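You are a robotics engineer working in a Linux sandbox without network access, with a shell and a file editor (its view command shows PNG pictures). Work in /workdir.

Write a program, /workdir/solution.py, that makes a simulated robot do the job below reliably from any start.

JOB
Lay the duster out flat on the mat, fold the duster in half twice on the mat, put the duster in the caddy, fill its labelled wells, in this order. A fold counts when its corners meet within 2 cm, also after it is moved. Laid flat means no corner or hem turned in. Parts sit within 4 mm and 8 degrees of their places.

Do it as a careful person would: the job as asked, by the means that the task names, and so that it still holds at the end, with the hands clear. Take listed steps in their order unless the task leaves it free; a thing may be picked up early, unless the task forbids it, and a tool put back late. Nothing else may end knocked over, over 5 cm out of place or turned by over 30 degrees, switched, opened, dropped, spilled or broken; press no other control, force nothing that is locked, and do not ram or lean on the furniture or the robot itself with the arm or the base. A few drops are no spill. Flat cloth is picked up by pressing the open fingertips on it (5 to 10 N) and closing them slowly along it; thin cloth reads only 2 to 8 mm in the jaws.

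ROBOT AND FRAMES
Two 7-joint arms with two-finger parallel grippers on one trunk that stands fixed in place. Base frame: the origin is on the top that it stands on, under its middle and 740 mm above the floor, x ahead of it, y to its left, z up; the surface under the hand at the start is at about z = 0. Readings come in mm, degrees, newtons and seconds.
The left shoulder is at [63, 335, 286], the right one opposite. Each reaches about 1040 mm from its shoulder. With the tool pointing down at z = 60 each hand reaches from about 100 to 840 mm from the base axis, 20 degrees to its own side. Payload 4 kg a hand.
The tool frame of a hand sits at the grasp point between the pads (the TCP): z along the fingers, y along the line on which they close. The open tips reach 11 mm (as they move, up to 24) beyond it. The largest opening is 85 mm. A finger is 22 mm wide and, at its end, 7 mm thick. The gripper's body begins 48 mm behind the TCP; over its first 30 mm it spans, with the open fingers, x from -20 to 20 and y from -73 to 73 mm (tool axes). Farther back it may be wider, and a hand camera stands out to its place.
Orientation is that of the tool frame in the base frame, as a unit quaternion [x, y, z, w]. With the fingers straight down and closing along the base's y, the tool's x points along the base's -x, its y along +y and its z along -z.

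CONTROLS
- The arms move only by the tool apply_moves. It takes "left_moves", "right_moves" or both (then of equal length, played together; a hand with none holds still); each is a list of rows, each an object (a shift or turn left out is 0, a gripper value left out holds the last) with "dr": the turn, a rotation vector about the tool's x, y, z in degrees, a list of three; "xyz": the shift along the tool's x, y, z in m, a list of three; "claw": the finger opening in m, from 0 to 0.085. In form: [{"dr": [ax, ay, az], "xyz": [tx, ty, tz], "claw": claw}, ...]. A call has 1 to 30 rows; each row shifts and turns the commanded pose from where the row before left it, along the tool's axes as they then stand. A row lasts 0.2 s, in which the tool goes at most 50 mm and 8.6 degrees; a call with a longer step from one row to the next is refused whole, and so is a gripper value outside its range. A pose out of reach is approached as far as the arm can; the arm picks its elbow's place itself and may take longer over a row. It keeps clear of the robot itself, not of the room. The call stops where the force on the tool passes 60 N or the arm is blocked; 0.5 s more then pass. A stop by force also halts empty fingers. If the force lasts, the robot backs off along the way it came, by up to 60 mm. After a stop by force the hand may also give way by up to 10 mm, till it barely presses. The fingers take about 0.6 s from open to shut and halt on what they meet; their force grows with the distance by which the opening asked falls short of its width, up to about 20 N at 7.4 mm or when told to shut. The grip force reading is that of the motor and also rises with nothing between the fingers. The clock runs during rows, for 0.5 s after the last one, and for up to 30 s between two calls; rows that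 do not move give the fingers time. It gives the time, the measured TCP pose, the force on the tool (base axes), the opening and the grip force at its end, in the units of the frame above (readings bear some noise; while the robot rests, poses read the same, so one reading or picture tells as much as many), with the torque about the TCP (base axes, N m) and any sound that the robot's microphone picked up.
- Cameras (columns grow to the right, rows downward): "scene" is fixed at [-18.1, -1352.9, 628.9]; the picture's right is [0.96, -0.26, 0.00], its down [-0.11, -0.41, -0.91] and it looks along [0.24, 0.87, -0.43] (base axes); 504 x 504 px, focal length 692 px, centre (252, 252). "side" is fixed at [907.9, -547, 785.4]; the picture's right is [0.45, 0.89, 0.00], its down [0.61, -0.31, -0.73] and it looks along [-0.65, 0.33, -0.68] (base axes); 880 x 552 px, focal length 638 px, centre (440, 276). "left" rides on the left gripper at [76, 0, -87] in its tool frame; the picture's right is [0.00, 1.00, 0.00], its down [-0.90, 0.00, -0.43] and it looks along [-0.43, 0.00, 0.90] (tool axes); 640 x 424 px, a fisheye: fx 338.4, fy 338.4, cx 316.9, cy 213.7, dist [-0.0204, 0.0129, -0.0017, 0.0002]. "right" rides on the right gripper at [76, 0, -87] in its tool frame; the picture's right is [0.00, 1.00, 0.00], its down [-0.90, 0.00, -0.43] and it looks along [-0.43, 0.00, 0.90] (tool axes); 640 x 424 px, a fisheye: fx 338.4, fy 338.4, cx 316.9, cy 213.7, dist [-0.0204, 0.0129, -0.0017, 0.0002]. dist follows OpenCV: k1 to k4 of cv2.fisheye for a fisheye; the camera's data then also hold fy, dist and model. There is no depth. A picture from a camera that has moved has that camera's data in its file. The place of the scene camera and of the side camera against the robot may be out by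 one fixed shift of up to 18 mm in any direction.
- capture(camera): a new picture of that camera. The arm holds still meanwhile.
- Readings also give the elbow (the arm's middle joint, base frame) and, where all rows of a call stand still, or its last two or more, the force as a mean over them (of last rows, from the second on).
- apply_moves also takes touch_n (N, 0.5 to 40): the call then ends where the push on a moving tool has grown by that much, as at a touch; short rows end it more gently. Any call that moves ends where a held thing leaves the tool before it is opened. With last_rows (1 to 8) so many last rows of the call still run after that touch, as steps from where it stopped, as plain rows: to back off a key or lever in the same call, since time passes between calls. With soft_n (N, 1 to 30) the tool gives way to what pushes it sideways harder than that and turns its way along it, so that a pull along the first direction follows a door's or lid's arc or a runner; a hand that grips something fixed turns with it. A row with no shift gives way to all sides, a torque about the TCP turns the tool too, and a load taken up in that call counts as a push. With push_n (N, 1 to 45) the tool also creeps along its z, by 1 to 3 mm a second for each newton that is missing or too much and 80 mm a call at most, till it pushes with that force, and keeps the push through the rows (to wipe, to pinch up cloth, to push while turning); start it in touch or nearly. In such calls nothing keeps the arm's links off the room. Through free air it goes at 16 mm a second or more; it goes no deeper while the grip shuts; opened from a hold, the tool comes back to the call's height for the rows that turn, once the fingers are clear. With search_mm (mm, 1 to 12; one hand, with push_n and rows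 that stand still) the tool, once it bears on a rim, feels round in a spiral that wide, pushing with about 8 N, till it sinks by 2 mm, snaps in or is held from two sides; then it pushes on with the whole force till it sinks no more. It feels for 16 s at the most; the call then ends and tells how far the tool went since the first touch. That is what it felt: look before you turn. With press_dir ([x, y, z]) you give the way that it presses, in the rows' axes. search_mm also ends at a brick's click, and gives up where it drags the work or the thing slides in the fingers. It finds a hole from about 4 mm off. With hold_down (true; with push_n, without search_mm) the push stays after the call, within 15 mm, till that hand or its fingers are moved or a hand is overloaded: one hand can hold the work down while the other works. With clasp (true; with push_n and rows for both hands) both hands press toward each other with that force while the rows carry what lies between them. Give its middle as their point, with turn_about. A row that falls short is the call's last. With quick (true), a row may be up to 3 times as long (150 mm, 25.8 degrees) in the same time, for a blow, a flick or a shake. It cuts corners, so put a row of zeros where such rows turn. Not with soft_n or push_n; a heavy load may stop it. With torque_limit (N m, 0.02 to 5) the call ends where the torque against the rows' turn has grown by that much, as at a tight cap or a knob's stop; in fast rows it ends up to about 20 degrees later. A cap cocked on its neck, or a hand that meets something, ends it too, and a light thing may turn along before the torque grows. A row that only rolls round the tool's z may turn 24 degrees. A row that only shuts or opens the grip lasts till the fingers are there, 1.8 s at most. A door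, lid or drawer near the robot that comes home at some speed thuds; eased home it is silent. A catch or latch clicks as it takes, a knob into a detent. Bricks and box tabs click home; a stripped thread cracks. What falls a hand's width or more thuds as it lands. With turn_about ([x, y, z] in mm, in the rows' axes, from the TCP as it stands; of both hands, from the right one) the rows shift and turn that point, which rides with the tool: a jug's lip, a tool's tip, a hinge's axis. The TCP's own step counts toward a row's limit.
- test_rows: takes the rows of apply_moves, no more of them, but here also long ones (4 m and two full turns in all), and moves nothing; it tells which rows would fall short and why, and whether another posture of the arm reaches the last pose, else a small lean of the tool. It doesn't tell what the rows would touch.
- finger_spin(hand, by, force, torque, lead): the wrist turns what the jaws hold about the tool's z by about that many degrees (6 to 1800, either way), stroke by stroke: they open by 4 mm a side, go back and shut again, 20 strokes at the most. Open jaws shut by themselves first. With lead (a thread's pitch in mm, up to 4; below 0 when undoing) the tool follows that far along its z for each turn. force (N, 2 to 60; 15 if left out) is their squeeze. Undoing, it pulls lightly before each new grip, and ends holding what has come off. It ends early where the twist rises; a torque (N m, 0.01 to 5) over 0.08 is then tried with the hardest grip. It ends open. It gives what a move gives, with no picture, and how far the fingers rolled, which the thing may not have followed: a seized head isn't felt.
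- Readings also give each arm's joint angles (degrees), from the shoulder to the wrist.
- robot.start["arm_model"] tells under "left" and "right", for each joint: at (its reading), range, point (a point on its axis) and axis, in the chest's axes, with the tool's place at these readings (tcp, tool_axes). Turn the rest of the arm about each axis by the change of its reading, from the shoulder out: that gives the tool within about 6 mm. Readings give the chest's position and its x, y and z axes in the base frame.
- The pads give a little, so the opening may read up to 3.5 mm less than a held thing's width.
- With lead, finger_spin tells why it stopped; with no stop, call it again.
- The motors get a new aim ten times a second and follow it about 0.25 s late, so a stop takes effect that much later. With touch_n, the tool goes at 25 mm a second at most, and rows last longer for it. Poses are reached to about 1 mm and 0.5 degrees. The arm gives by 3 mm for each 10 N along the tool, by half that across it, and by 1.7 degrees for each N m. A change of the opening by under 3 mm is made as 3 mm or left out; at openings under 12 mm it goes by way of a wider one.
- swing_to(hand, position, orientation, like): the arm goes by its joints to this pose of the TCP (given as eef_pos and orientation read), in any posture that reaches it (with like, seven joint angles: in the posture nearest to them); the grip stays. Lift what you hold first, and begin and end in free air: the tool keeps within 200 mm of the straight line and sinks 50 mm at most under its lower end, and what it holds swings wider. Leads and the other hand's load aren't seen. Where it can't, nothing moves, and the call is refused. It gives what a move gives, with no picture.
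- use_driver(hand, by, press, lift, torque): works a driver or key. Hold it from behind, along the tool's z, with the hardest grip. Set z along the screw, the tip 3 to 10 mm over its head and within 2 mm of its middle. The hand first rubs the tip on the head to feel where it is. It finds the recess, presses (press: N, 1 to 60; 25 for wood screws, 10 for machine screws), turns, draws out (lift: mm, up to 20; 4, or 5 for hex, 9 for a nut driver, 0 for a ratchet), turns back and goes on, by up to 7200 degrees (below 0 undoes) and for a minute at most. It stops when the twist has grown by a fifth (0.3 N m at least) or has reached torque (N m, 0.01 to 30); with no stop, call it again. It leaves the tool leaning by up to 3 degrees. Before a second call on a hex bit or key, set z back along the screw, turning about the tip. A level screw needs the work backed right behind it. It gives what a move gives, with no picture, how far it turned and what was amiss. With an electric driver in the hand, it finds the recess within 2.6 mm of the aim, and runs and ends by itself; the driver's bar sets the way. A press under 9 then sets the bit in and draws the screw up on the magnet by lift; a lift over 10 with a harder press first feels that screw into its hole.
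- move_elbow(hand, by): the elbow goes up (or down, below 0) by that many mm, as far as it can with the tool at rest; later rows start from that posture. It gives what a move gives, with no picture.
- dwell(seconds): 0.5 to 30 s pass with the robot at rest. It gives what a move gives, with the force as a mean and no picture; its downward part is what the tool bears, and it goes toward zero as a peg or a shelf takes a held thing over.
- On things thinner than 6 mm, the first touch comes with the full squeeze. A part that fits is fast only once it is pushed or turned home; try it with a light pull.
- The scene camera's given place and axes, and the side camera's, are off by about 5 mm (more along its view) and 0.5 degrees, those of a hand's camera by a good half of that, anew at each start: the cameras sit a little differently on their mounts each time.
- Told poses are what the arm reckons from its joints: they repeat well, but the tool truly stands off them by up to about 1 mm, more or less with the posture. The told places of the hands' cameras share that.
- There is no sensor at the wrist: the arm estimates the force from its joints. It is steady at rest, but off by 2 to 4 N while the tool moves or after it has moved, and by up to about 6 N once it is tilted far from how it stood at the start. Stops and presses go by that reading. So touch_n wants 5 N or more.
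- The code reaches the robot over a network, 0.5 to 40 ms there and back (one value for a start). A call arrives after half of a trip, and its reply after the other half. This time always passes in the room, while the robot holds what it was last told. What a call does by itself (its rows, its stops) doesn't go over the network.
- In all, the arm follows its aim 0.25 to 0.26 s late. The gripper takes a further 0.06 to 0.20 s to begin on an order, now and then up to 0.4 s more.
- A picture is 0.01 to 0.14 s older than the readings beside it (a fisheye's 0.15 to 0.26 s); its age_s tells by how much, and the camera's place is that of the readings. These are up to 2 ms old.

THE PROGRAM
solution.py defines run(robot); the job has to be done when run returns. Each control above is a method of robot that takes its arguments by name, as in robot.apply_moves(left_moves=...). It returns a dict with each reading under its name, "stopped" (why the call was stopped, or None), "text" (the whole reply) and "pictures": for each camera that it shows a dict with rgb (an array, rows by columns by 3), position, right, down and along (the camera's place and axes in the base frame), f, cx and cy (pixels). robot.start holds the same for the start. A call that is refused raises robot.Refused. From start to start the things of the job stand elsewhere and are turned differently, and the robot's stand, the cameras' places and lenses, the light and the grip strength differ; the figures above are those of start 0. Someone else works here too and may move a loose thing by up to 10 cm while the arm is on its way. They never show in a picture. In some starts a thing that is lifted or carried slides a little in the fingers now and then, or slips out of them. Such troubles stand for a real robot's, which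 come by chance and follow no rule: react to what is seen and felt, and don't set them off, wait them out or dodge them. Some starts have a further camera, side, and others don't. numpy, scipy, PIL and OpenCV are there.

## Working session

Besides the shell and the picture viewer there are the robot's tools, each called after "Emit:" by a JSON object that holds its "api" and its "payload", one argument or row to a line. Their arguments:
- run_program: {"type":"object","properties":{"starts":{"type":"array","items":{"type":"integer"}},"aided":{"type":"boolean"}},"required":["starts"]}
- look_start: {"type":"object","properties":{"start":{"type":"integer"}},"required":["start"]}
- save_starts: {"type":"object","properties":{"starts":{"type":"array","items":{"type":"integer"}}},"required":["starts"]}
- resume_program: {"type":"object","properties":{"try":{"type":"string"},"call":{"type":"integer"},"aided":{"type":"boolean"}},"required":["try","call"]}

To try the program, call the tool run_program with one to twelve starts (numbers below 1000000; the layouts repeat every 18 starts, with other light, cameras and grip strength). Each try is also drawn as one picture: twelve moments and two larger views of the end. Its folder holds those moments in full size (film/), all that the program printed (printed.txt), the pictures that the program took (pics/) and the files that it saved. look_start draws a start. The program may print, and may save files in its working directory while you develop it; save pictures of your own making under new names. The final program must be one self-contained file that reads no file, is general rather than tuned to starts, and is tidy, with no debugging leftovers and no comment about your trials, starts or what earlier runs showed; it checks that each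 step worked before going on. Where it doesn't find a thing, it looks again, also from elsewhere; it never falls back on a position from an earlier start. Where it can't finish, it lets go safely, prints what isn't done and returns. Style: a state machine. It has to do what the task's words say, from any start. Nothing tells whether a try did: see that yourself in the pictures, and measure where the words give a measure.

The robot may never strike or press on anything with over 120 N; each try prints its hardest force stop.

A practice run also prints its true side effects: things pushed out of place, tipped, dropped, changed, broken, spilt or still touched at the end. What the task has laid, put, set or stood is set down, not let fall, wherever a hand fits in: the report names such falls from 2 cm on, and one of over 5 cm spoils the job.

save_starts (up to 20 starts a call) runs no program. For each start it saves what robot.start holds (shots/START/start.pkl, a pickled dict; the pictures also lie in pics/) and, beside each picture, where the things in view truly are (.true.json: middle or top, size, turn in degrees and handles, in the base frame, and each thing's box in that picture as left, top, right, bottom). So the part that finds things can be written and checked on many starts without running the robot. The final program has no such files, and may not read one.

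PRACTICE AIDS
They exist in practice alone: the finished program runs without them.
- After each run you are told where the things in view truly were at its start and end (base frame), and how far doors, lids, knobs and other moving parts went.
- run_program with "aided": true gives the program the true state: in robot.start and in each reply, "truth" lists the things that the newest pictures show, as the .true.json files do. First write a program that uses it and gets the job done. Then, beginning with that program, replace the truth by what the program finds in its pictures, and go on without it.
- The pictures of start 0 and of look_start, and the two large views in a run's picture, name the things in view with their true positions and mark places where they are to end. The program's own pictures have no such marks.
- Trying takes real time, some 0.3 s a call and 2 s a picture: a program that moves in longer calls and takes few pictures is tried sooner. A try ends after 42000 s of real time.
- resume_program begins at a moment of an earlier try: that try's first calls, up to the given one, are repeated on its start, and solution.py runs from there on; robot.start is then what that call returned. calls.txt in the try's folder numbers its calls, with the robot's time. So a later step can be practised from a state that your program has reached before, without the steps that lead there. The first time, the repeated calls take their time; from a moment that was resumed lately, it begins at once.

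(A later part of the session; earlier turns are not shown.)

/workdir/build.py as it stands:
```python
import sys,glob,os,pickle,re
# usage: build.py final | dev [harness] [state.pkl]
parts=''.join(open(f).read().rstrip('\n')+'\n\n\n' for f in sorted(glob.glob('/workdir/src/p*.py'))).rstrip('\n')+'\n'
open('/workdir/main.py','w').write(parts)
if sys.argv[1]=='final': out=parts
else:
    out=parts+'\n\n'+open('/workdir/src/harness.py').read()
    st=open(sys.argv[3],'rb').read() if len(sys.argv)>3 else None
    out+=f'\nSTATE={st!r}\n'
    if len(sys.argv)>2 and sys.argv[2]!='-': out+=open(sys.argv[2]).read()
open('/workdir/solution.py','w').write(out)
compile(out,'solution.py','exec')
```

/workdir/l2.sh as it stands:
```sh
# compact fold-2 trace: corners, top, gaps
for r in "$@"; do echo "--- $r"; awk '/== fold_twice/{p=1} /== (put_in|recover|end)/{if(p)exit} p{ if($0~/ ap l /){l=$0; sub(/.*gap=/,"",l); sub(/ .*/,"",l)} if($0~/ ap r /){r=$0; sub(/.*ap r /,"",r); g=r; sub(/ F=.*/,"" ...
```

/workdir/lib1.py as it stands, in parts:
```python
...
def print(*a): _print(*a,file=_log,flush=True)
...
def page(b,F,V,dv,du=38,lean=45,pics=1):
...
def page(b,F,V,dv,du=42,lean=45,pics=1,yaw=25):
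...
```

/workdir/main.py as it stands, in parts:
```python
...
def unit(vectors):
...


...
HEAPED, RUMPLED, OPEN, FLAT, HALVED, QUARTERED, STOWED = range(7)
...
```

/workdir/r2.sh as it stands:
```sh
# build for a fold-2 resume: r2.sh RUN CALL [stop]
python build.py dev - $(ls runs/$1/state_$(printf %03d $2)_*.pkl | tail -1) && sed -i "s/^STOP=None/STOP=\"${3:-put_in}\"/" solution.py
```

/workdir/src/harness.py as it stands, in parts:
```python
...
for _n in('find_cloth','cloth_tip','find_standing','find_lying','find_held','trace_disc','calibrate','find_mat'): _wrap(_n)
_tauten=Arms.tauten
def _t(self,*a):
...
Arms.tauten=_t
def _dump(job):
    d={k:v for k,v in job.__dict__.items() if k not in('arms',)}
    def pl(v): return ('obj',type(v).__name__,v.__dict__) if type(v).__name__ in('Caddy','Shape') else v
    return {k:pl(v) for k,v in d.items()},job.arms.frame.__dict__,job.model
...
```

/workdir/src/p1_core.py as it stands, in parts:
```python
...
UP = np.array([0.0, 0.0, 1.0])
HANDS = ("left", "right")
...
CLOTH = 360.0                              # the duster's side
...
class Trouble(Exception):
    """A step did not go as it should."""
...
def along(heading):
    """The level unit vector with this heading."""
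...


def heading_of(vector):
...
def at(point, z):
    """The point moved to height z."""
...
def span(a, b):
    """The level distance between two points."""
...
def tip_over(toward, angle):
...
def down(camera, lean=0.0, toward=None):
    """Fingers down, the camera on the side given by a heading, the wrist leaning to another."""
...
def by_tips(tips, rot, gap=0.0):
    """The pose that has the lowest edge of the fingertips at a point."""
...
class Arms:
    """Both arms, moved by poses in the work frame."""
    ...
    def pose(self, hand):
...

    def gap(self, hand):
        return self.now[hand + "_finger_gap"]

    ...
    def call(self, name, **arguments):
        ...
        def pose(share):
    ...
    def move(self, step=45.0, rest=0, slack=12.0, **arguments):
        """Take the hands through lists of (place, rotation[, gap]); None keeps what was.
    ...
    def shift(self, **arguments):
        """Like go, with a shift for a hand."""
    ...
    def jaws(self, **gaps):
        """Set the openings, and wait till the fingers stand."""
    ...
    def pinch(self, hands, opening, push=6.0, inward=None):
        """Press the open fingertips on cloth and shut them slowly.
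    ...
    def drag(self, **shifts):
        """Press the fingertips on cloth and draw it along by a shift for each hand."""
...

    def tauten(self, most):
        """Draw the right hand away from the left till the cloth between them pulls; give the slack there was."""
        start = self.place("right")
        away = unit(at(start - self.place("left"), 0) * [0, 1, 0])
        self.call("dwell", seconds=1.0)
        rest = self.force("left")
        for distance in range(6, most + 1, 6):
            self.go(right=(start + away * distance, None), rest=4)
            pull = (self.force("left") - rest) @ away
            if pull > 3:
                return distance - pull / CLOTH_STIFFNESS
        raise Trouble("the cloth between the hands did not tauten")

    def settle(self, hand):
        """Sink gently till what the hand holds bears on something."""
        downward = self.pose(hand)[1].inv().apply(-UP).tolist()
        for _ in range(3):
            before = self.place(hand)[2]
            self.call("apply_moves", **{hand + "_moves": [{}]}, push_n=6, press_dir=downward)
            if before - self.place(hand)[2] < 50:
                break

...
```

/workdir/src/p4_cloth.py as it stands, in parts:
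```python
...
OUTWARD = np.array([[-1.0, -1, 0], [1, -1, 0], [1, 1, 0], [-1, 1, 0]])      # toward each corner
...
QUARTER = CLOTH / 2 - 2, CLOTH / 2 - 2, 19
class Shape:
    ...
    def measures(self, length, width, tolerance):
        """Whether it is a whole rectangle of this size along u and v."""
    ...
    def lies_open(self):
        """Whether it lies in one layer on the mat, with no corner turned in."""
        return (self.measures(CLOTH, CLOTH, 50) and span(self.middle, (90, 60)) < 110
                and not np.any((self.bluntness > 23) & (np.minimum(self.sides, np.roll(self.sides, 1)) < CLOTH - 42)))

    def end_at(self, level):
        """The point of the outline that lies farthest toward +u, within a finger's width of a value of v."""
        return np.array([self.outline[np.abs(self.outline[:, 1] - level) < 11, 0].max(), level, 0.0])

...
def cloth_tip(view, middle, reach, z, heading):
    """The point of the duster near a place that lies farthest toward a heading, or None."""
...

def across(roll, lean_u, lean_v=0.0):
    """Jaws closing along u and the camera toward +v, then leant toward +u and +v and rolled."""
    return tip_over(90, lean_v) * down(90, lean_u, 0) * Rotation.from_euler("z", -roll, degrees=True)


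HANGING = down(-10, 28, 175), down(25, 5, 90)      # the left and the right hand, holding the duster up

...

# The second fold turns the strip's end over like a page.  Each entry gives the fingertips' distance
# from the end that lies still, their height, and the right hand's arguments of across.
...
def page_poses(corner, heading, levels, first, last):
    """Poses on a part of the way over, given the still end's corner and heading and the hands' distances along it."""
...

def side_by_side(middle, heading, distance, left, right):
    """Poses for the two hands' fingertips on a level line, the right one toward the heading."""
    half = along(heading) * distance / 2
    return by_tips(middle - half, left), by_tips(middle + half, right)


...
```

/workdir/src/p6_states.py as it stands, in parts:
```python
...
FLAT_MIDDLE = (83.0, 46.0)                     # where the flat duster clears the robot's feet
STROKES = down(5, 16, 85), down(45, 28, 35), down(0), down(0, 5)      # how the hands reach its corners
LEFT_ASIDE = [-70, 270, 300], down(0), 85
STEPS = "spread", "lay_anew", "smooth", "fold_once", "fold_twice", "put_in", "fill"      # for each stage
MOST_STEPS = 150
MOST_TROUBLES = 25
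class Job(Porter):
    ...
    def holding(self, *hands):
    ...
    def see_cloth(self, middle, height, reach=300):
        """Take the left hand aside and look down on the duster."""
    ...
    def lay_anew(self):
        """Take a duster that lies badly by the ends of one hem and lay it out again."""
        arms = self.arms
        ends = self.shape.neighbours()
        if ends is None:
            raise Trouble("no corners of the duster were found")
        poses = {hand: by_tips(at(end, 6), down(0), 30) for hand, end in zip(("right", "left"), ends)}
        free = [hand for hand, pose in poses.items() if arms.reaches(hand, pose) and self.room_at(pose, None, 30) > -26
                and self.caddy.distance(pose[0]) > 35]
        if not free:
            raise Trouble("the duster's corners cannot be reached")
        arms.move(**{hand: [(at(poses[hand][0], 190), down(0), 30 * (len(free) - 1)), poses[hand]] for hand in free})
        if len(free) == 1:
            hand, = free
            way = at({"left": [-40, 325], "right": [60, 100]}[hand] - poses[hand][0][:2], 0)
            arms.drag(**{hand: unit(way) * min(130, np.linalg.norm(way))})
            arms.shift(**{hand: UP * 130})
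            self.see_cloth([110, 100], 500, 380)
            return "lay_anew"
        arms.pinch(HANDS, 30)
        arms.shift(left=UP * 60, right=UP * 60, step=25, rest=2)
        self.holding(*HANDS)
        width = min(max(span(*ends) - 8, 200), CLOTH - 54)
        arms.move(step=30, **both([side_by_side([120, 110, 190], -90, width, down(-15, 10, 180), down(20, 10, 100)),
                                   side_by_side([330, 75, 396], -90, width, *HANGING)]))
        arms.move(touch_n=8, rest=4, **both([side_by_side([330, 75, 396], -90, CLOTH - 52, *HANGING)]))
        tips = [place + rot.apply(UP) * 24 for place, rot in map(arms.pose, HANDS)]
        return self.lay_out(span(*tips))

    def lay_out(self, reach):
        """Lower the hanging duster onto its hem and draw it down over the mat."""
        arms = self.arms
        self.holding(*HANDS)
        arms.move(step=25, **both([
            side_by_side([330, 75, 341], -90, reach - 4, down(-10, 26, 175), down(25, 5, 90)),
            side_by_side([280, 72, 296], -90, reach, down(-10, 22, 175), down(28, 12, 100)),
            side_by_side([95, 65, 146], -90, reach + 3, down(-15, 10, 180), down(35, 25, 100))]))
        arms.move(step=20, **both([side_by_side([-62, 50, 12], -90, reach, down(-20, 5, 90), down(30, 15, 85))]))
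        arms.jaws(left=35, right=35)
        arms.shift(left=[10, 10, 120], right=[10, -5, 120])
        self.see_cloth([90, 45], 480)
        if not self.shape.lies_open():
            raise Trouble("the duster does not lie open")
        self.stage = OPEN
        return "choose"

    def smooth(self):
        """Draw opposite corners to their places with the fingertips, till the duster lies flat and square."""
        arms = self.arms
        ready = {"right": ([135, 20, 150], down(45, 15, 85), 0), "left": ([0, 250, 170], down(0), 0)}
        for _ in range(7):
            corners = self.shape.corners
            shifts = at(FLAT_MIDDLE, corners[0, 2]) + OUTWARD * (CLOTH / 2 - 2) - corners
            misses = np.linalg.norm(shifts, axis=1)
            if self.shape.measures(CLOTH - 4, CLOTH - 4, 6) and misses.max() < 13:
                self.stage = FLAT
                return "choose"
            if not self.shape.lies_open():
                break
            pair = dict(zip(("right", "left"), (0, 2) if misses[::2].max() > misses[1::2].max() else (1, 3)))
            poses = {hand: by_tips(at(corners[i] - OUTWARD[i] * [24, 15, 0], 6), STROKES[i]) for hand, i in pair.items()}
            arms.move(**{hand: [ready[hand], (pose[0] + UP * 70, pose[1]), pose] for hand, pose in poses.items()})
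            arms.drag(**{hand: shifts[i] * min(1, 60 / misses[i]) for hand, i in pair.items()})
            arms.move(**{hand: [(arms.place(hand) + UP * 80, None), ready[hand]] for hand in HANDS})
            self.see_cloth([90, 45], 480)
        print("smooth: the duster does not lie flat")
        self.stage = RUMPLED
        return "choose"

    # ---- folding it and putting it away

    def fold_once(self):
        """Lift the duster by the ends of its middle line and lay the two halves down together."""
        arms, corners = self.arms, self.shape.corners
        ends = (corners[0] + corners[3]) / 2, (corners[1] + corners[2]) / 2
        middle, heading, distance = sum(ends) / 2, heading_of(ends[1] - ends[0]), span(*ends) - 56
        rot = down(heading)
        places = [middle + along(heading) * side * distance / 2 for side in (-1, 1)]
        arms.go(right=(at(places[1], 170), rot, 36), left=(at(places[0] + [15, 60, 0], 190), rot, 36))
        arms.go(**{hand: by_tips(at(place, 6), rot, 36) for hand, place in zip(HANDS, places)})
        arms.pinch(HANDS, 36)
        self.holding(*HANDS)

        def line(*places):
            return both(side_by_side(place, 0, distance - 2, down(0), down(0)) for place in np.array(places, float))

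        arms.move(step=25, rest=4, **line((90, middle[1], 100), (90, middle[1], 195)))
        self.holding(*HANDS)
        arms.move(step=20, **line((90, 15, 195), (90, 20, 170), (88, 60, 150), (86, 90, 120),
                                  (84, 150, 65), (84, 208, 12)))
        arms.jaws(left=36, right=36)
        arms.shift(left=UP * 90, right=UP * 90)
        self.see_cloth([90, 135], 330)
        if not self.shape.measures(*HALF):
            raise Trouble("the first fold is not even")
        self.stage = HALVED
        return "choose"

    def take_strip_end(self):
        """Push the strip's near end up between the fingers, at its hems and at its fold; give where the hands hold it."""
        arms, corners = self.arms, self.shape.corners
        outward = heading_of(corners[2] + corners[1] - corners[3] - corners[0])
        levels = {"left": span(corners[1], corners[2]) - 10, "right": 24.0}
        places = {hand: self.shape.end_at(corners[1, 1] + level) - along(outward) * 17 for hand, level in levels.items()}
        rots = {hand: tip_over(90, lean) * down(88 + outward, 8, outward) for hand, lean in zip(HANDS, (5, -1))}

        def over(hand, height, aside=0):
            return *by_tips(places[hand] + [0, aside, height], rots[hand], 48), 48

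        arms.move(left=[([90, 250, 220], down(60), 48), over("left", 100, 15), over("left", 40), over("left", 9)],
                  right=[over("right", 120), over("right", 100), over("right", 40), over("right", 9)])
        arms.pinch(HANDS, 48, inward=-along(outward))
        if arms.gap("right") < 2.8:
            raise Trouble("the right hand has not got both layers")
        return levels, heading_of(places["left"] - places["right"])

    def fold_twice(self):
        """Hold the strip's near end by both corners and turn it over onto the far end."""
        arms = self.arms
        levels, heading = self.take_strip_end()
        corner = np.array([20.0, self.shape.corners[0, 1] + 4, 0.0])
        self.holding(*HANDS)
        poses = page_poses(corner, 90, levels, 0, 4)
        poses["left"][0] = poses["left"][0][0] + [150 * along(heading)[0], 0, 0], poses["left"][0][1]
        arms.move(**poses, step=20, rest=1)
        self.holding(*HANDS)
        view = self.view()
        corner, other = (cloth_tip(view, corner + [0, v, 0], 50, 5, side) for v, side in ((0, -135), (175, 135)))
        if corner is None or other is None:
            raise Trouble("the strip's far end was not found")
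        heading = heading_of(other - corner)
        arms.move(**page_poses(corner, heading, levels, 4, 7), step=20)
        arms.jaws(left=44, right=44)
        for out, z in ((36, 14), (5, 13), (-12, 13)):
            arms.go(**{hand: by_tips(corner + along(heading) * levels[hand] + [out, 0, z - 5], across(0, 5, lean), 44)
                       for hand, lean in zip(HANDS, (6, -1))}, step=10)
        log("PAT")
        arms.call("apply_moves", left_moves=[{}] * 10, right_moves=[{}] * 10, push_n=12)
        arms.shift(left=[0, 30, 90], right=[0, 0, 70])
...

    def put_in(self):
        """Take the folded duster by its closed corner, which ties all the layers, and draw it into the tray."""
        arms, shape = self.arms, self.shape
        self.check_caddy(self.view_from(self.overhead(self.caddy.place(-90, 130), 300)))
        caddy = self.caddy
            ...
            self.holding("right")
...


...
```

```bash
cd /workdir && cat sc.sh | head -3 | cut -c1-80; sh sc.sh 094_start1 099_start4 2>/dev/null| head -60; echo; for f in sc.sh cl.sh lg.sh; do echo "== $f"; head -c 200 $f; echo; done
```

```text
# cloth summary: last own-corner reading before each cloth finding / state
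for r in "$@"; do echo "--- $r"; awk '/own \[\[/{sub(/.*own /,""); o=$0} /^   cl
--- 094_start1
survey 0 rt=0
!! TROUBLE a move was stopped: stopped in row 12 (right hand): the held thing left the tool; the commanded pose is now the measured one
recover 21 rt=42
spread 65 rt=115
   saw [[-91,-107],[249,-87],[272,228],[-76,229]] sides [340.7 316. 347.6 336.9] b [12.7 25.5 14.9 13.5]
   own [[-94,-110,3],[226,-63,3],[270,229,1],[-81,230,4]] D 497/497
smooth 81 rt=384
   saw [[-94,-133],[256,-135],[271,175],[-74,209]] sides [349.5 310.3 347.1 342.5] b [14.9 24.8 15.6 14.2]
   own [[-98,-134,3],[235,-110,3],[270,175,1],[-78,210,3]] D 481/481
   saw [[-91,-135],[262,-95],[256,223],[-80,210]] sides [355.5 318.1 336.2 344.9] b [14.2 33.2 18.4 15.6]
   own [[-95,-134,4],[233,-76,3],[257,226,1],[-84,213,3]] D 503/503
   saw [[-85,-145],[270,-127],[282,187],[-70,204]] sides [355.5 313.7 352.9 349.3] b [13.5 29.7 17. 16.3]
   own [[-88,-146,4],[245,-103,1],[281,188,1],[-76,204,3]] D 498/498
   saw [[-86,-135],[267,-88],[261,228],[-67,205]] sides [356.5 316.4 329. 340.2] b [15.5 33.2 16.3 16.3]
   own [[-91,-136,3],[238,-69,3],[260,228,2],[-73,206,3]] D 505/505
   saw [[-97,-134],[259,-122],[269,198],[-79,213]] sides [356.7 319.5 348.5 347.7] b [13.5 25.5 16.3 14.9]
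   own [[-100,-136,4],[240,-97,2],[269,198,1],[-83,214,3]] D 498/498
!! TROUBLE the duster does not lie flat
end  
--- 099_start4
survey 0 rt=0
spread 64 rt=96
   saw [[-89,-108],[246,-115],[271,215],[-91,212]] sides [335.8 330.7 362.2 320.7] b [14.1 18.4 13.4 9.9]
   own [[-93,-110,3],[246,-115,3],[251,216,1],[-78,218,3]] D 473/473
smooth 78 rt=303
   saw [[-101,-125],[254,-111],[252,212],[-94,203]] sides [355.1 323.5 347. 327.6] b [15.6 15.6 19.8 29. ]
   own [[-104,-125,3],[255,-112,1],[243,216,2],[-78,219,3]] D 486/486
   saw [[-104,-111],[251,-124],[259,196],[-74,239]] sides [355.3 319.4 336.5 350.6] b [14.9 18.4 19.8 22.6]
   own [[-107,-112,3],[252,-124,3],[246,197,1],[-74,242,4]] D 490/490
   saw [[-92,-121],[262,-99],[252,222],[-80,231]] sides [353.9 321.3 332. 352.4] b [14.1 17. 24. 14.1]
   own [[-93,-122,3],[264,-100,1],[245,224,2],[-81,233,4]] D 484/484
   saw [[-94,-137],[261,-129],[261,197],[-93,217]] sides [355. 326.4 353.9 353.1] b [15.6 17. 21.2 15.6]
   own [[-98,-139,3],[262,-130,1],[244,202,1],[-95,217,6]] D 498/498
   saw [[-86,-129],[263,-104],[254,218],[-87,222]] sides [350.8 322.1 340.3 351. ] b [14.1 18.4 25.5 17. ]
   own [[-88,-131,3],[266,-105,1],[247,221,2],[-88,224,4]] D 486/486
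   saw [[-89,-137],[266,-119],[254,202],[-93,219]] sides [355.4 321.7 347.1 355.9] b [15.6 17. 28.3 15.6]
   own [[-93,-135,3],[266,-119,1],[247,206,1],[-95,223,6]] D 497/497
   saw [[-84,-122],[263,-96],[262,228],[-80,229]] sides [347.9 324.6 342.2 351.4] b [15.6 17. 19.8 13.4]
   own [[-86,-124,3],[264,-97,1],[253,229,5],[-83,231,4]] D 489/489
lay_anew 113 rt=458
   saw [[-117,21],[213,-61],[282,254],[-60,336]] sides [340.2 323. 351.5 320.1] b [52.7 14.4 16.6 14.4]
   own [[-105,3,29],[213,-63,3],[271,230,1],[-57,351,5]] D 495/495
lay_anew 119 rt=500
   saw [[-95,-128],[187,-151],[218,204],[-79,217]] sides [282.5 356.4 296.7 345.2] b [22. 17. 17. 12.8]
   own [[216,206,3],[185,-151,3],[-52,-116,25],[-37,218,5]] D 432/432
!! TROUBLE the duster does not lie
recover 132 rt=670
   saw [[-102,-125],[185,-149],[216,206],[-85,218]] sides [288.6 356.7 300.4 342.5] b [22.7 17. 15.6 12.8]
   own [[216,206,3],[185,-151,3],[-52,-116,25],[-37,218,5]] D 432/432
   saw [[-97,-129],[185,-149],[214,205],[-84,216]] sides [283.3 355.4 297.9 345.4] b [22. 17. 18.4 12.8]
   own [[216,206,3],[185,-151,3],[-52,-116,25],[-37,218,5]] D 432/432
lay_anew 146 rt=695
   saw [[-156,41],[155,-55],[232,292],[-62,340]] sides [325.5 354.6 297.5 313.1] b [32.4 15.3 16.6 13. ]
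   own [[232,293,1],[154,-57,3],[-65,11,28],[-13,344,11]] D 434/434
lay_anew 152 rt=740
   saw [[-105,-4],[168,-7],[117,322],[-61,337]] sides [273.2 333.7 179.5 344.2] b [41. 18.4 14.1 15.6]
   own [[111,342,1],[168,-9,3],[-62,11,27],[-13,336,11]] D 390/390
lay_anew 157 rt=771
   saw [[-95,-18],[167,85],[-12,330],[-148,331]] sides [282.1 303.6 135.5 352.7] b [16.8 16.8 40.8 22.1]

== sc.sh
# cloth summary: last own-corner reading before each cloth finding / state
for r in "$@"; do echo "--- $r"; awk '/own \[\[/{sub(/.*own /,""); o=$0} /^   cloth \[/{gsub(/ +/," "); print "   saw" substr
== cl.sh
R=${1:-$(ls runs | tail -1)}; grep -v -E 'joints allow|true' runs/$R/log.txt | sed -E 's/ +/ /g; s/\[ /[/g; s/, /,/g; s/J=\[[^]]*\]//; s/ open.*//; s/F=\[[^]]*\]//' | grep -v -E 'capture (scene|side)'
== lg.sh
r=${1:-$(ls runs | tail -1)}; grep -v -E 'joints allow|true' runs/$r/log.txt | sed -E 's/ +/ /g; s/\[ /[/g; s/, /,/g; s/J=\[[^]]*\]//; s/ open.*//' | cut -c1-140
```

```bash
cd /workdir && for r in 099_start3 099_start8 099_start9 099_start10 099_start11 098_start1 097* 096*; do r=$(basename $(ls -d runs/$r | head -1)); echo "-- $r"; awk '/== spread/{p=1} /== fold_once/{p=0} p&&/^   cloth \[/{gsub(/ +/," "); sub(/.*sides/,""); sub(/area [0-9.]*/,""); print}' runs/$r/log.txt | head -8; done; ls runs/099_start4/*.pkl runs/094_start1/*.pkl | xargs -n1 basename | tr '\n' ' '
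```

```text
-- 099_start3
 [337.1 355.2 353.3 320.5]  blunt [14.1 17. 16.3 14.1]
 [355.4 355.3 354. 325.3]  blunt [14.9 15.5 16.3 23.3]
 [353.6 351.1 354.1 347.8]  blunt [14.1 17. 15.6 14.1]
 [355.1 353.5 359.1 354. ]  blunt [15.6 17. 15.6 13.4]
-- 099_start8
 [334.9 353.7 351.3 320.8]  blunt [14.9 18.4 17. 12.8]
 [350.2 349.2 330.7 348.6]  blunt [15.5 17. 17.7 33.9]
 [354.2 352.1 343.6 356.1]  blunt [10.6 17.7 17.7 16.3]
 [353. 351.4 347.7 352.2]  blunt [17. 17. 17. 17.7]
 [352.1 353.8 353.6 351. ]  blunt [15.6 18.4 18.4 17. ]
-- 099_start9
 [335.1 354.5 349. 335.2]  blunt [15.5 18.4 17. 14.1]
 [343.6 353.4 353. 350.8]  blunt [14.1 17. 17. 17. ]
 [354.5 354. 354.5 353.8]  blunt [14.1 17. 17. 15.6]
-- 099_start10
 [340. 354.1 352.1 318.6]  blunt [14.9 14.9 16.3 23.3]
 [353. 350.9 347.5 347.9]  blunt [16.3 17. 17. 14.1]
 [352. 353.8 356.3 353.4]  blunt [14.1 15.6 15.6 15.6]
-- 099_start11
 [337.5 354.8 347.2 344.6]  blunt [13.5 17. 17. 12.7]
 [345.5 350.8 348. 353.5]  blunt [14.1 15.6 17. 14.1]
 [353.4 353.7 353.9 354.4]  blunt [15.6 18.4 17. 14.1]
-- 098_start1
-- 097_start7
-- 096_start7
state_000_survey.pkl state_011_park.pkl state_021_recover.pkl state_029_park.pkl state_041_park.pkl state_053_park.pkl state_065_spread.pkl state_081_smooth.pkl state_000_survey.pkl state_012_park.pkl state_025_park.pkl state_038_park.pkl state_051_park.pkl state_064_spread.pkl state_078_smooth.pkl state_113_lay_anew.pkl state_119_lay_anew.pkl state_132_recover.pkl state_146_lay_anew.pkl state_152_lay_anew.pkl state_157_lay_anew.pkl state_162_lay_anew.pkl state_164_recover.pkl state_178_lay_anew.pkl state_180_recover.pkl state_194_lay_anew.pkl state_196_recover.pkl state_210_lay_anew.pkl 
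```

```bash
cd /workdir && for d in $(ls -d runs/0[7-9]*_start* | grep -v 076); do [ -f $d/log.txt ] && awk -v d=$(basename $d) '/^== /{s=$2} /^!! /{k=s": "substr($0,12,70); c[k]++} END{for(k in c) print d, c[k], k}' $d/log.txt; done | grep -v -E ' (park|fill|check|recover|survey):' | cut -c1-130 | tail -50
```

```text
073_start0 1 clear_way: a move was stopped: stopped in row 6 (right hand): the force on the to
073_start3 1 clear_way: a move was stopped: stopped in row 6 (right hand): the force on the to
074_start0 1 clear_way: a move was stopped: stopped in row 17 (right hand): the held thing lef
074_start3 1 clear_way: a move was stopped: stopped in row 17 (right hand): the held thing lef
075_start0 1 clear_way: the polish is not in the hand
075_start0 1 spread: the duster's corners were not found
075_start3 1 clear_way: a move was stopped: stopped in row 7 (right hand): the held thing left
079_start3 1 spread: the left hand has no cloth
079_start4 1 spread: the duster does not lie flat
083_start4 1 fold_twice: the hanging corner was not found
088_start0 1 smooth: the left hand fell short of its pose
088_start3 1 spread: a move was stopped: stopped in row 3 (left hand): the held thing left 
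089_start3 1 fold_once: the first fold is not even
094_start1 1 smooth: the duster does not lie flat
098_start1 1 lay_anew: a move was stopped: stopped in row 2 (left hand): the held thing left 
098_start1 1 lay_anew: the duster's corners cannot be reached
098_start1 2 lay_anew: the duster does not lie open
098_start1 1 lay_anew: a move was stopped: stopped in row 7 (right hand): the held thing left
099_start10 1 put_in: the duster does not lie folded in the tray
099_start4 4 lay_anew: the duster's corners cannot be reached
099_start4 1 lay_anew: the duster does not lie open
099_start8 1 put_in: the duster does not lie folded in the tray
```

```bash
cd /workdir && cp -r src keep/src_122 && python - <<'E'
import re
p='src/p6_states.py'; s=open(p).read()
a=s.index('    def take_strip_end(self):'); b=s.index('    def put_in(self):')
s=s[:a]+'''    def take_strip_end(self):
        """Push the strip's near end up between the fingers, at its hems and at its fold.

        Gives how far from the hems each hand holds it.
        """
        arms, corners = self.arms, self.shape.corners
        outward = heading_of(corners[2] + corners[1] - corners[3] - corners[0])
        levels = {"left": max(span(corners[1], corners[2]) - 13, 163.0), "right": 21.0}
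        places = {hand: self.shape.end_at(corners[1, 1] + levels[hand]) - along(outward) * inside
                  for hand, inside in zip(HANDS, (21, 14))}
        rots = {hand: tip_over(90, lean) * down(88 + outward, 8, outward) for hand, lean in zip(HANDS, (3, -4))}

        def over(hand, height, aside=0):
            return *by_tips(places[hand] + [0, aside, height], rots[hand], 54), 54

        arms.move(left=[([90, 250, 220], down(60), 54), over("left", 100, 15)],
                  right=[over("right", 120), over("right", 100)])
        empty = HANDS
        for _ in range(3):
            arms.move(**{hand: [over(hand, 40), over(hand, 9)] for hand in empty})
            arms.pinch(empty, 54, inward=-along(outward))
            empty = [hand for hand in HANDS if arms.gap(hand) < TWO_LAYERS]
            if not empty:
                return levels
            arms.jaws(**{hand: 30 for hand in empty})
        raise Trouble("both layers of the strip's end could not be taken")

    def fold_twice(self):
        """Hold the strip's near end by both corners and turn it over onto the far end."""
        arms = self.arms
        levels = {hand: level - 3 for hand, level in self.take_strip_end().items()}
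        corner = np.array([20.0, self.shape.corners[0, 1] + 4, 0.0])
        arms.move(**page_poses(corner, 90, levels, 0, 4), step=20, rest=1)
        self.holding(*HANDS)
        view = self.view()
        corner, other = (cloth_tip(view, corner + [0, v, 0], 50, 5, side) for v, side in ((0, -135), (175, 135)))
        if corner is None or other is None:
            raise Trouble("the strip's far end was not found")
        heading = heading_of(other - corner)
        arms.move(**page_poses(corner, heading, levels, 4, 7), step=20)
        arms.jaws(left=44, right=44)
        arms.move(step=10, **{hand: [by_tips(corner + along(heading) * levels[hand] + along(heading - 90) * out + UP * z,
                                             across(0, 5, lean), 44) for out, z in ((36, 9), (5, 8), (-12, 8))]
                              for hand, lean in zip(HANDS, (4, -3))})
        arms.call("apply_moves", left_moves=[{}] * 10, right_moves=[{}] * 10, push_n=12)
        arms.shift(left=[0, 30, 90], right=[0, 0, 70])
        self.lead = 45.0
        self.see_cloth([105, 135], 300)
        if not self.shape.measures(*QUARTER):
            raise Trouble("the second fold is not even")
        self.stage = QUARTERED
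        return "choose"

'''+s[b:]
s=s.replace("middle, heading, distance = sum(ends) / 2, heading_of(ends[1] - ends[0]), span(*ends) - 56\n        rot = down(heading)\n",
"heading, distance = heading_of(ends[1] - ends[0]), span(*ends) - 56\n        middle, rot = sum(ends) / 2 + along(heading - 90) * 3.5, down(heading)\n")
s=s.replace('''MOST_STEPS = 150''','''TWO_LAYERS = 2.8                               # the least opening of jaws that hold both layers of the strip
MOST_STEPS = 150''')
# lay_out sweep
s=s.replace('''            side_by_side([330, 75, 341], -90, reach - 4, down(-10, 26, 175), down(25, 5, 90)),
            side_by_side([280, 72, 296], -90, reach, down(-10, 22, 175), down(28, 12, 100)),
''','''            side_by_side([330, 75, 346], -90, reach - 4, down(-10, 26, 175), down(25, 5, 90)),
            side_by_side([305, 74, 328], -90, reach - 2, down(-10, 24, 175), down(26, 8, 95)),
            side_by_side([250, 72, 304], -90, reach, down(-10, 22, 175), down(28, 12, 100)),
''')
a=s.index('    def smooth(self):'); b=s.index('    # ---- folding it')
s=s[:a]+'''    def smooth(self):
        """Draw opposite corners to their places with the fingertips, till the duster lies flat and square."""
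        arms, sides = self.arms, []
        for _ in range(12):
            shape = self.shape
            shifts = at(FLAT_MIDDLE, shape.corners[0, 2]) + OUTWARD * (CLOTH / 2 - 2) - shape.corners
            misses = np.linalg.norm(shifts, axis=1)
            if shape.measures(CLOTH - 4, CLOTH - 4, 6) and misses.max() < 13:
                self.stage = FLAT
                return "choose"
            if not shape.lies_open():
                break
            sides.append(shape.sides)
            longest = np.max(sides[-3:], axis=0)
            if len(sides) > 2 and longest.min() < CLOTH - 20:
                ends = longest.argmin(), (longest.argmin() + 1) % 4
                self.shake_out(max(ends, key=lambda end: shape.bluntness[end]))
                sides = []
            else:
                pair = dict(zip(("right", "left"), (0, 2) if misses[::2].max() > misses[1::2].max() else (1, 3)))
                poses = {hand: by_tips(at(shape.corners[i] - OUTWARD[i] * [24, 15, 0], 6), STROKES[i])
                         for hand, i in pair.items()}
                arms.move(**{hand: [READY[hand], (pose[0] + UP * 70, pose[1]), pose] for hand, pose in poses.items()})
                arms.drag(**{hand: shifts[i] * min(1, 60 / misses[i]) for hand, i in pair.items()})
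                arms.move(**{hand: [(arms.place(hand) + UP * 80, None), READY[hand]] for hand in HANDS})
            self.see_cloth([90, 45], 480)
        print("smooth: the duster does not lie flat")
        self.stage = RUMPLED
        return "choose"

    def shake_out(self, index):
        """Lift a corner that is turned in till it hangs, and lay it down trailing."""
        arms, hand, rot = self.arms, "right" if index < 2 else "left", STROKES[index]
        place, outward = at(self.shape.corners[index] - OUTWARD[index] * 50, 0), unit(OUTWARD[index])
        arms.move(**{hand: [READY[hand], (*by_tips(place + UP * 70, rot, 30), 30), by_tips(place + UP * 6, rot, 30)]})
        arms.pinch([hand], 30)
        arms.move(step=20, **{hand: [by_tips(place + outward * out + UP * z, rot) for out, z in SHAKE]})
        arms.jaws(**{hand: 30})
        arms.move(**{hand: [(arms.place(hand) + UP * 80, None), READY[hand]]})

'''+s[b:]
s=s.replace('''LEFT_ASIDE =''','''READY = {"right": ([135, 20, 150], down(45, 15, 85), 0), "left": ([0, 250, 170], down(0), 0)}
SHAKE = (10, 60), (25, 125), (30, 85), (0, 62), (-35, 35), (-50, 10)      # a corner's way: outward and up
LEFT_ASIDE =''')
open(p,'w').write(s)
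p='src/p1_core.py'; s=open(p).read()
a=s.index('    def tauten('); b=s.index('    def settle(')
s=s[:a]+s[b:]
s=re.sub(r'CLOTH_STIFFNESS = .*\n','',s)
open(p,'w').write(s)
p='src/harness.py'; s=open(p).read()
a=s.index('_tauten=Arms.tauten'); b=s.index('def _dump')
s=s[:a]+s[b:]
open(p,'w').write(s)
E
grep -n "corner\b" src/p4_cloth.py | tail -3; sh r2.sh 099_start9 107
```

```text
99:def page_poses(corner, heading, levels, first, last):
100:    """Poses on a part of the way over, given the still end's corner and heading and the hands' distances along it."""
101:    return {hand: [by_tips(at(corner + along(heading) * levels[hand] + along(heading - 90) * out, z),
```

Emit:
{"api": "resume_program", "payload": {
  "try": "099_start9",
  "call": 107,
  "aided": true
}}

```text
start 9: the program ran to its end; ended at 260 s after 15 calls; force stops 0; side effects: none; picture: runs/123_start9/film.png
truly, at the start (base frame, mm): duster middle [409.0, -511.0, 17.0], its own corners [[263.0, -524.0, 12.0], [407.0, -664.0, 5.0], [523.0, -552.0, 5.0], [393.0, -367.0, 5.0]], 35% lying open; mat top [110.0, -103.0, 2.0], turned 45.0 degrees; caddy top [407.0, -510.0, 4.0], turned 45.0 degrees; caddy middle [434.0, -483.0, 13.0], turned -45.0 degrees; tool oil dropper middle [206.0, -420.0, 54.0], turned -105.0 degrees; polish tin middle [362.0, -257.0, 23.0], turned 96.0 degrees; grease stick middle [258.0, -356.0, 40.0], turned -135.0 degrees; round brush middle [316.0, -374.0, 53.0], turned -57.0 degrees; short thirty-two socket middle [524.0, -744.0, 19.0], turned 151.0 degrees; deep twenty-four socket middle [584.0, -682.0, 33.0], turned -57.0 degrees; spark plug socket middle [641.0, -624.0, 32.0], turned -66.0 degrees; tall socket extension middle [638.0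, -740.0, 63.0], turned -75.0 degrees; deep eighteen socket middle [576.0, -797.0, 33.0], turned 165.0 degrees; deep twenty-seven socket middle [698.0, -679.0, 33.0], turned -60.0 degrees; drive adaptor middle [705.0, -565.0, 20.0], turned -58.0 degrees; short twenty-four socket middle [756.0, -619.0, 19.0], turned 175.0 degrees
truly, at the end (base frame, mm): duster middle [227.0, -67.0, 7.0], its own corners [[105.0, -89.0, 4.0], [107.0, -102.0, 16.0], [117.0, -99.0, 18.0], [114.0, -80.0, 3.0]], 27% lying open; mat top [110.0, -103.0, 2.0], turned 45.0 degrees; caddy top [407.0, -510.0, 4.0], turned 44.0 degrees; caddy middle [434.0, -483.0, 13.0], turned -46.0 degrees; tool oil dropper middle [596.0, -142.0, 54.0], turned -149.0 degrees; polish tin middle [716.0, -329.0, 23.0], turned 96.0 degrees; grease stick middle [647.0, -195.0, 40.0], turned 135.0 degrees; round brush middle [698.0, -245.0, 53.0], turned -57.0 degrees
The job is done.
```

```bash
cd /workdir && sh l2.sh $(ls runs | tail -1) | cut -c1-150; sh r2.sh 094_start1 81 fold_once
```

```text
--- 123_start9
 [[-101,45,5],[260,45,2],[268,53,1],[-93,53,3]] D 369/369 top 18.0 L54.4 R54.4 [254.6 68.5 119.6]
 [[-101,45,5],[260,45,2],[268,53,1],[-93,53,3]] D 369/369 top 17.0 L54.4 R54.4 [255.8 68.4 30.1]
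 [[-100,44,5],[235,47,5],[235,57,2],[-93,52,3]] D 336/336 top 20.0 L6.4 R7.2 [235.3 69.8 27.4]
 [[-1,12,4],[196,43,112],[196,52,109],[0,25,3]] D 201/226 top 124.0 L5.6 R6.8 [190.2 65.1 134.4]
 cloth_tip [2.2 13.2 5. ]
 cloth_tip [-13.9 189.6 5. ]
 [[-5,13,4],[39,12,24],[39,21,21],[-4,26,3]] D 45/49 top 38.0 L5.6 R6.8 [32.3 33.4 45.2]
 [[-5,12,3],[23,9,30],[30,18,25],[-4,26,3]] D 36/42 top 32.0 L44.4 R43.6 [33. 32.7 44.2]
 [[-6,6,5],[6,-1,17],[6,8,16],[-6,19,3]] D 24/28 top 28.0 L44.4 R43.6 [-10.6 28.7 36.3]
 [[-11,7,3],[-4,-1,5],[-1,8,5],[-11,20,3]] D 22/22 top 26.0 L45.6 R44.8 [-11. 29.6 28. ]
 [[-13,6,4],[-3,-1,16],[2,8,18],[-13,19,3]] D 23/26 top 26.0 L44.4 R43.6 [-11.7 28.6 95.2]
 cloth [[-2,-4],[169,37],[122,218],[-51,171]] sides [175.3 186.9 179.7 181.8] area 0.257 blunt [8.6 15.3 15.3 26.6]
```

Emit:
{"api": "resume_program", "payload": {
  "try": "094_start1",
  "call": 81,
  "aided": true
}}

```text
start 1: the program ran to its end; ended at 174 s after 10 calls; force stops 0; side effects: duster is still touched; picture: runs/124_start1/film.png
truly, at the start (base frame, mm): duster middle [382.0, -490.0, 17.0], its own corners [[236.0, -496.0, 12.0], [374.0, -643.0, 5.0], [495.0, -536.0, 5.0], [372.0, -345.0, 5.0]], 35% lying open; mat top [110.0, -103.0, 2.0], turned 45.0 degrees; caddy top [380.0, -489.0, 4.0], turned 42.0 degrees; caddy middle [409.0, -463.0, 13.0], turned -48.0 degrees; tool oil dropper middle [330.0, -268.0, 54.0], turned 175.0 degrees; polish tin middle [479.0, -222.0, 23.0], turned -167.0 degrees; grease stick middle [225.0, -404.0, 40.0], turned 19.0 degrees; round brush middle [272.0, -333.0, 53.0], turned -34.0 degrees; spark plug socket middle [641.0, -623.0, 32.0], turned -66.0 degrees; deep twenty-four socket middle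 [585.0, -682.0, 33.0], turned -57.0 degrees; drive adaptor middle [705.0, -565.0, 20.0], turned -58.0 degrees; short thirty-two socket middle [524.0, -744.0, 19.0], turned 151.0 degrees; tall socket extension middle [639.0, -740.0, 63.0], turned -75.0 degrees; deep twenty-seven socket middle [699.0, -679.0, 33.0], turned -60.0 degrees; short twenty-four socket middle [756.0, -619.0, 19.0], turned 175.0 degrees; deep eighteen socket middle [576.0, -797.0, 33.0], turned 165.0 degrees
truly, at the end (base frame, mm): duster middle [280.0, -47.0, 3.0], its own corners [[45.0, -13.0, 19.0], [222.0, -287.0, 3.0], [519.0, -103.0, 3.0], [328.0, 190.0, 2.0]], 97% lying open; mat top [110.0, -103.0, 2.0], turned 45.0 degrees; caddy top [380.0, -489.0, 4.0], turned 42.0 degrees; caddy middle [409.0, -463.0, 13.0], turned -48.0 degrees; tool oil dropper middle [662.0, -214.0, 54.0], turned 160.0 degrees; polish tin middle [671.0, -304.0, 23.0], turned -166.0 degrees; grease stick middle [542.0, -165.0, 40.0], turned -71.0 degrees; round brush middle [611.0, -164.0, 53.0], turned -48.0 degrees
smooth: the duster does not lie flat
lay_anew: the left hand has no cloth
The job is done.
```

```bash
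cd /workdir && sh sc.sh $(ls runs | tail -1) | cut -c1-150
```

```text
--- 124_start1
smooth 81 rt=256
lay_anew 81 rt=256
   saw [[-159,48],[188,-66],[283,271],[-69,336]] sides [365.7 350.8 358.4 302.1] b [16.6 15.6 15.6 11.6]
   own [[-107,13,18],[187,-69,3],[282,272,1],[-64,360,1]] D 497/497
lay_anew 86 rt=289
!! TROUBLE the left hand has no cloth
recover 89 rt=316
end  
```

```bash
cd /workdir && python - <<'E'
p='src/p6_states.py'; s=open(p).read()
a=s.index('    def take_strip_end(self):'); b=s.index('    def put_in(self):')
s=s[:a]+'''    def take_strip_end(self):
        """Push the strip's near end up between the fingers, at its hems and at its fold; give the end's places."""
        arms, corners = self.arms, self.shape.corners
        outward = heading_of(corners[2] + corners[1] - corners[3] - corners[0])
        levels = max(corners[2, 1] - 13, corners[1, 1] + 163), corners[1, 1] + 21
        ends = dict(zip(HANDS, map(self.shape.end_at, levels)))
        places = {hand: ends[hand] - along(outward) * inside for hand, inside in zip(HANDS, (21, 14))}
        rots = {hand: tip_over(90, lean) * down(88 + outward, 8, outward) for hand, lean in zip(HANDS, (3, -4))}

        def over(hand, height, aside=0):
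            return *by_tips(places[hand] + [0, aside, height], rots[hand], 54), 54

        arms.move(left=[([90, 250, 220], down(60), 54), over("left", 100, 15)],
                  right=[over("right", 120), over("right", 100)])
        empty = HANDS
        for _ in range(3):
            arms.move(**{hand: [over(hand, 40), over(hand, 9)] for hand in empty})
            arms.pinch(empty, 54, inward=-along(outward))
            empty = [hand for hand in HANDS if arms.gap(hand) < TWO_LAYERS]
            if not empty:
                return ends
            arms.jaws(**{hand: 30 for hand in empty})
        raise Trouble("both layers of the strip's end could not be taken")

    def fold_twice(self):
        """Hold the strip's near end by both corners, draw it clear of the trunk and turn it over onto the far end."""
        arms, corners = self.arms, self.shape.corners
        ends = self.take_strip_end()
        grips = {hand: at(arms.tips(hand), 0) for hand in HANDS}
        tails = {hand: ends[hand][0] - grips[hand][0] for hand in HANDS}
        arms.move(**{hand: [page_pose(hand, grips[hand] + along(0) * out, z, lean) for out, z, lean in PAGE_UP]
                     for hand in HANDS}, step=20, rest=1)
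        self.holding(*HANDS)
        view = self.view()
        hem, fold = (cloth_tip(view, corners[i] + [100, 0, 0], 50, 5, side) for i, side in ((0, -135), (3, 135)))
        if hem is None or fold is None:
            raise Trouble("the strip's far end was not found")
        sideways, inward = (along(heading_of(fold - hem) - turn) for turn in (0, 90))
        marks = {hand: at(hem, 0) + sideways * (grips[hand][1] - corners[1, 1] - 2) for hand in HANDS}
        arms.move(**{hand: [page_pose(hand, marks[hand] + inward * (tails[hand] + out), z, lean)
                            for out, z, lean in PAGE_DOWN] for hand in HANDS}, step=20)
        arms.jaws(left=44, right=44)
        arms.move(step=10, **{hand: [by_tips(marks[hand] + inward * out + UP * 8, across(5, lean), 44)
                                     for out in (tails[hand] - 2, -12)] for hand, lean in zip(HANDS, (4, -3))})
        arms.call("apply_moves", left_moves=[{}] * 10, right_moves=[{}] * 10, push_n=12)
        arms.shift(left=[0, 30, 90], right=[0, 0, 70])
        self.lead = 45.0
        self.see_cloth([105, 135], 300)
        if not self.shape.measures(*QUARTER):
            raise Trouble("the second fold is not even")
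        self.stage = QUARTERED
        return "choose"

'''+s[b:]
open(p,'w').write(s)
p='src/p4_cloth.py'; s=open(p).read()
a=s.index('def across('); b=s.index('HANGING =')
s=s[:a]+'''def across(lean_u, lean_v):
    """Jaws closing along u and the camera toward +v, then leant toward +u and +v."""
    return tip_over(90, lean_v) * down(90, lean_u, 0)


'''+s[b:]
a=s.index('# The second fold turns'); b=s.index('def side_by_side')
s=s[:a]+'''# The second fold turns the strip's end over like a page.  Each entry gives the fingertips' distance along
# the strip (from where they took it, then from where they leave it), their height and the hands' lean.
PAGE_UP = (10, 14, 6), (104, 30, 0), (98, 38, 0), (70, 68, 0), (26, 96, -2), (-32, 110, -7)
PAGE_DOWN = (82, 98, -10), (28, 60, -12), (2, 20, -10)


def page_pose(hand, place, height, lean):
    """A hand's pose over a place while it turns the page; the hands lean apart."""
    return by_tips(at(place, height), across(lean, 8 if hand == "left" else -5))


'''+s[b:]
a=s.index('        """Whether it lies in one layer on the mat'); b=s.index('    def end_at')
s=s[:a]+'''        """Whether it lies on the mat in one layer, but for its corners."""
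        return self.measures(CLOTH, CLOTH, 70) and span(self.middle, (90, 60)) < 110

'''+s[b:]
open(p,'w').write(s)
p='src/p1_core.py'; s=open(p).read()
s=s.replace('''    def gap(self, hand):''','''    def tips(self, hand):
        """Where the tips of a shut hand are."""
        place, rot = self.pose(hand)
        return place + rot.apply(UP) * 24

    def gap(self, hand):''')
open(p,'w').write(s)
p='src/p6_states.py'; s=open(p).read()
s=s.replace('''        tips = [place + rot.apply(UP) * 24 for place, rot in map(arms.pose, HANDS)]
        return self.lay_out(span(*tips))''','''        return self.lay_out(span(*map(arms.tips, HANDS)))''')
open(p,'w').write(s)
E
sh r2.sh 099_start9 107
```

```text
(no output)
```

Emit:
{"api": "resume_program", "payload": {
  "try": "099_start9",
  "call": 107,
  "aided": true
}}

```text
start 9: the program ran to its end; ended at 253 s after 12 calls; force stops 0; side effects: none; picture: runs/125_start9/film.png
truly, at the start (base frame, mm): duster middle [409.0, -511.0, 17.0], its own corners [[263.0, -524.0, 12.0], [407.0, -664.0, 5.0], [523.0, -552.0, 5.0], [393.0, -367.0, 5.0]], 35% lying open; mat top [110.0, -103.0, 2.0], turned 45.0 degrees; caddy top [407.0, -510.0, 4.0], turned 45.0 degrees; caddy middle [434.0, -483.0, 13.0], turned -45.0 degrees; tool oil dropper middle [206.0, -420.0, 54.0], turned -105.0 degrees; polish tin middle [362.0, -257.0, 23.0], turned 96.0 degrees; grease stick middle [258.0, -356.0, 40.0], turned -135.0 degrees; round brush middle [316.0, -374.0, 53.0], turned -57.0 degrees; short thirty-two socket middle [524.0, -744.0, 19.0], turned 151.0 degrees; deep twenty-four socket middle [584.0, -682.0, 33.0], turned -57.0 degrees; spark plug socket middle [641.0, -624.0, 32.0], turned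 -66.0 degrees; tall socket extension middle [638.0, -740.0, 63.0], turned -75.0 degrees; deep eighteen socket middle [576.0, -797.0, 33.0], turned 165.0 degrees; deep twenty-seven socket middle [698.0, -679.0, 33.0], turned -60.0 degrees; drive adaptor middle [705.0, -565.0, 20.0], turned -58.0 degrees; short twenty-four socket middle [756.0, -619.0, 19.0], turned 175.0 degrees
truly, at the end (base frame, mm): duster middle [207.0, -51.0, 7.0], its own corners [[82.0, -55.0, 5.0], [94.0, -69.0, 26.0], [105.0, -73.0, 24.0], [94.0, -50.0, 3.0]], 27% lying open; mat top [110.0, -103.0, 2.0], turned 45.0 degrees; caddy top [407.0, -510.0, 4.0], turned 44.0 degrees; caddy middle [434.0, -483.0, 13.0], turned -46.0 degrees; tool oil dropper middle [596.0, -142.0, 54.0], turned -149.0 degrees; polish tin middle [716.0, -329.0, 23.0], turned 96.0 degrees; grease stick middle [647.0, -195.0, 40.0], turned 135.0 degrees; round brush middle [698.0, -245.0, 53.0], turned -57.0 degrees
fold_twice: a move was stopped: stopped in row 3 (right hand): the held thing left the tool; the commanded pose is now the measured one
The job is done.
```

```bash
cd /workdir && sh l2.sh $(ls runs | tail -1) | cut -c1-150; grep ' ap l ' runs/$(ls runs | tail -1)/log.txt | sed -E 's/ +/ /g' | cut -c1-70 | sed -n 2,5p; sh r2.sh 094_start1 81 fold_once
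```

```text
--- 125_start9
 [[-101,45,5],[260,45,2],[268,53,1],[-93,53,3]] D 369/369 top 18.0 L54.4 R54.4 [255.1 68.8 119.3]
 [[-101,45,5],[260,45,2],[268,53,1],[-93,53,3]] D 369/369 top 17.0 L54.4 R54.4 [254.8 69.4 31.3]
 [[-101,45,5],[236,47,3],[235,55,2],[-93,52,3]] D 337/337 top 20.0 L6.8 R6.8 [235.3 69.7 27.4]
 [[2,18,4],[197,45,110],[195,54,108],[4,30,3]] D 196/223 top 125.0 L6.4 R4.8 [191.4 68. 133.1]
 cloth_tip [4.2 19. 5. ]
 cloth_tip [-9.4 195.4 5. ]
 [[-9,22,5],[40,18,22],[38,27,20],[-4,33,3]] D 49/52 top 39.0 L6.0 R4.4 [33. 40.8 45. ]
 [[-9,22,5],[34,25,32],[33,29,25],[-4,33,3]] D 43/51 top 36.0 L44.0 R44.4 [33. 40.9 45.1]
 [[-51,17,6],[-19,25,31],[-15,22,25],[-47,27,3]] D 36/41 top 34.0 L44.0 R44.8 [-8.4 37.1 30.7]
 [[-52,16,9],[-16,26,28],[-13,23,23],[-47,27,3]] D 39/42 top 31.0 L45.6 R44.0 [-7.9 37.1 29.6]
 [[-54,14,5],[-35,13,26],[-25,18,24],[-49,26,3]] D 29/35 top 26.0 L44.0 R43.2 [-7.9 36.8 84.3]
!! TROUBLE a move was stopped: stopped in row 3 (right hand): the held thing left the tool; the commanded pose is now the measured one
#109 t=227.4 ap l [252.6 214.3 27.9] F=[0.7 0.7 2. ] gap=54.4 J=[ 48 6
#110 t=230.8 ap l [231.9 212.9 26.6] F=[11.5 0. 3.5] gap=6.8 J=[ 48 58
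#111 t=235.6 ap l [189.6 214.5 131.2] F=[ 1.8 0.4 -1.1] gap=6.4 J=[ 44
#113 t=238.6 ap l [ 30. 185. 45.3] F=[1.4 1.4 0.9] gap=6.0 J=[ 46 32 -
```

Emit:
{"api": "resume_program", "payload": {
  "try": "094_start1",
  "call": 81,
  "aided": true
}}

```text
start 1: the program ran to its end; ended at 304 s after 60 calls; force stops 0; side effects: none; picture: runs/126_start1/film.png
truly, at the start (base frame, mm): duster middle [382.0, -490.0, 17.0], its own corners [[236.0, -496.0, 12.0], [374.0, -643.0, 5.0], [495.0, -536.0, 5.0], [372.0, -345.0, 5.0]], 35% lying open; mat top [110.0, -103.0, 2.0], turned 45.0 degrees; caddy top [380.0, -489.0, 4.0], turned 42.0 degrees; caddy middle [409.0, -463.0, 13.0], turned -48.0 degrees; tool oil dropper middle [330.0, -268.0, 54.0], turned 175.0 degrees; polish tin middle [479.0, -222.0, 23.0], turned -167.0 degrees; grease stick middle [225.0, -404.0, 40.0], turned 19.0 degrees; round brush middle [272.0, -333.0, 53.0], turned -34.0 degrees; spark plug socket middle [641.0, -623.0, 32.0], turned -66.0 degrees; deep twenty-four socket middle [585.0, -682.0, 33.0], turned -57.0 degrees; drive adaptor middle [705.0, -565.0, 20.0], turned -58.0 degrees; short thirty-two socket middle [524.0, -744.0, 19.0], turned 151.0 degrees; tall socket extension middle [639.0, -740.0, 63.0], turned -75.0 degrees; deep twenty-seven socket middle [699.0, -679.0, 33.0], turned -60.0 degrees; short twenty-four socket middle [756.0, -619.0, 19.0], turned 175.0 degrees; deep eighteen socket middle [576.0, -797.0, 33.0], turned 165.0 degrees
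truly, at the end (base frame, mm): duster middle [186.0, -224.0, 15.0], its own corners [[272.0, -345.0, 1.0], [112.0, -323.0, 3.0], [182.0, -82.0, 16.0], [260.0, -242.0, 3.0]], 32% lying open; mat top [110.0, -103.0, 2.0], turned 45.0 degrees; caddy top [380.0, -489.0, 4.0], turned 42.0 degrees; caddy middle [409.0, -463.0, 13.0], turned -48.0 degrees; tool oil dropper middle [662.0, -214.0, 54.0], turned 160.0 degrees; polish tin middle [671.0, -304.0, 23.0], turned -166.0 degrees; grease stick middle [542.0, -165.0, 40.0], turned -71.0 degrees; round brush middle [611.0, -164.0, 53.0], turned -48.0 degrees
smooth: the duster does not lie flat
lay_anew: the left hand has no cloth
The job is done.
```

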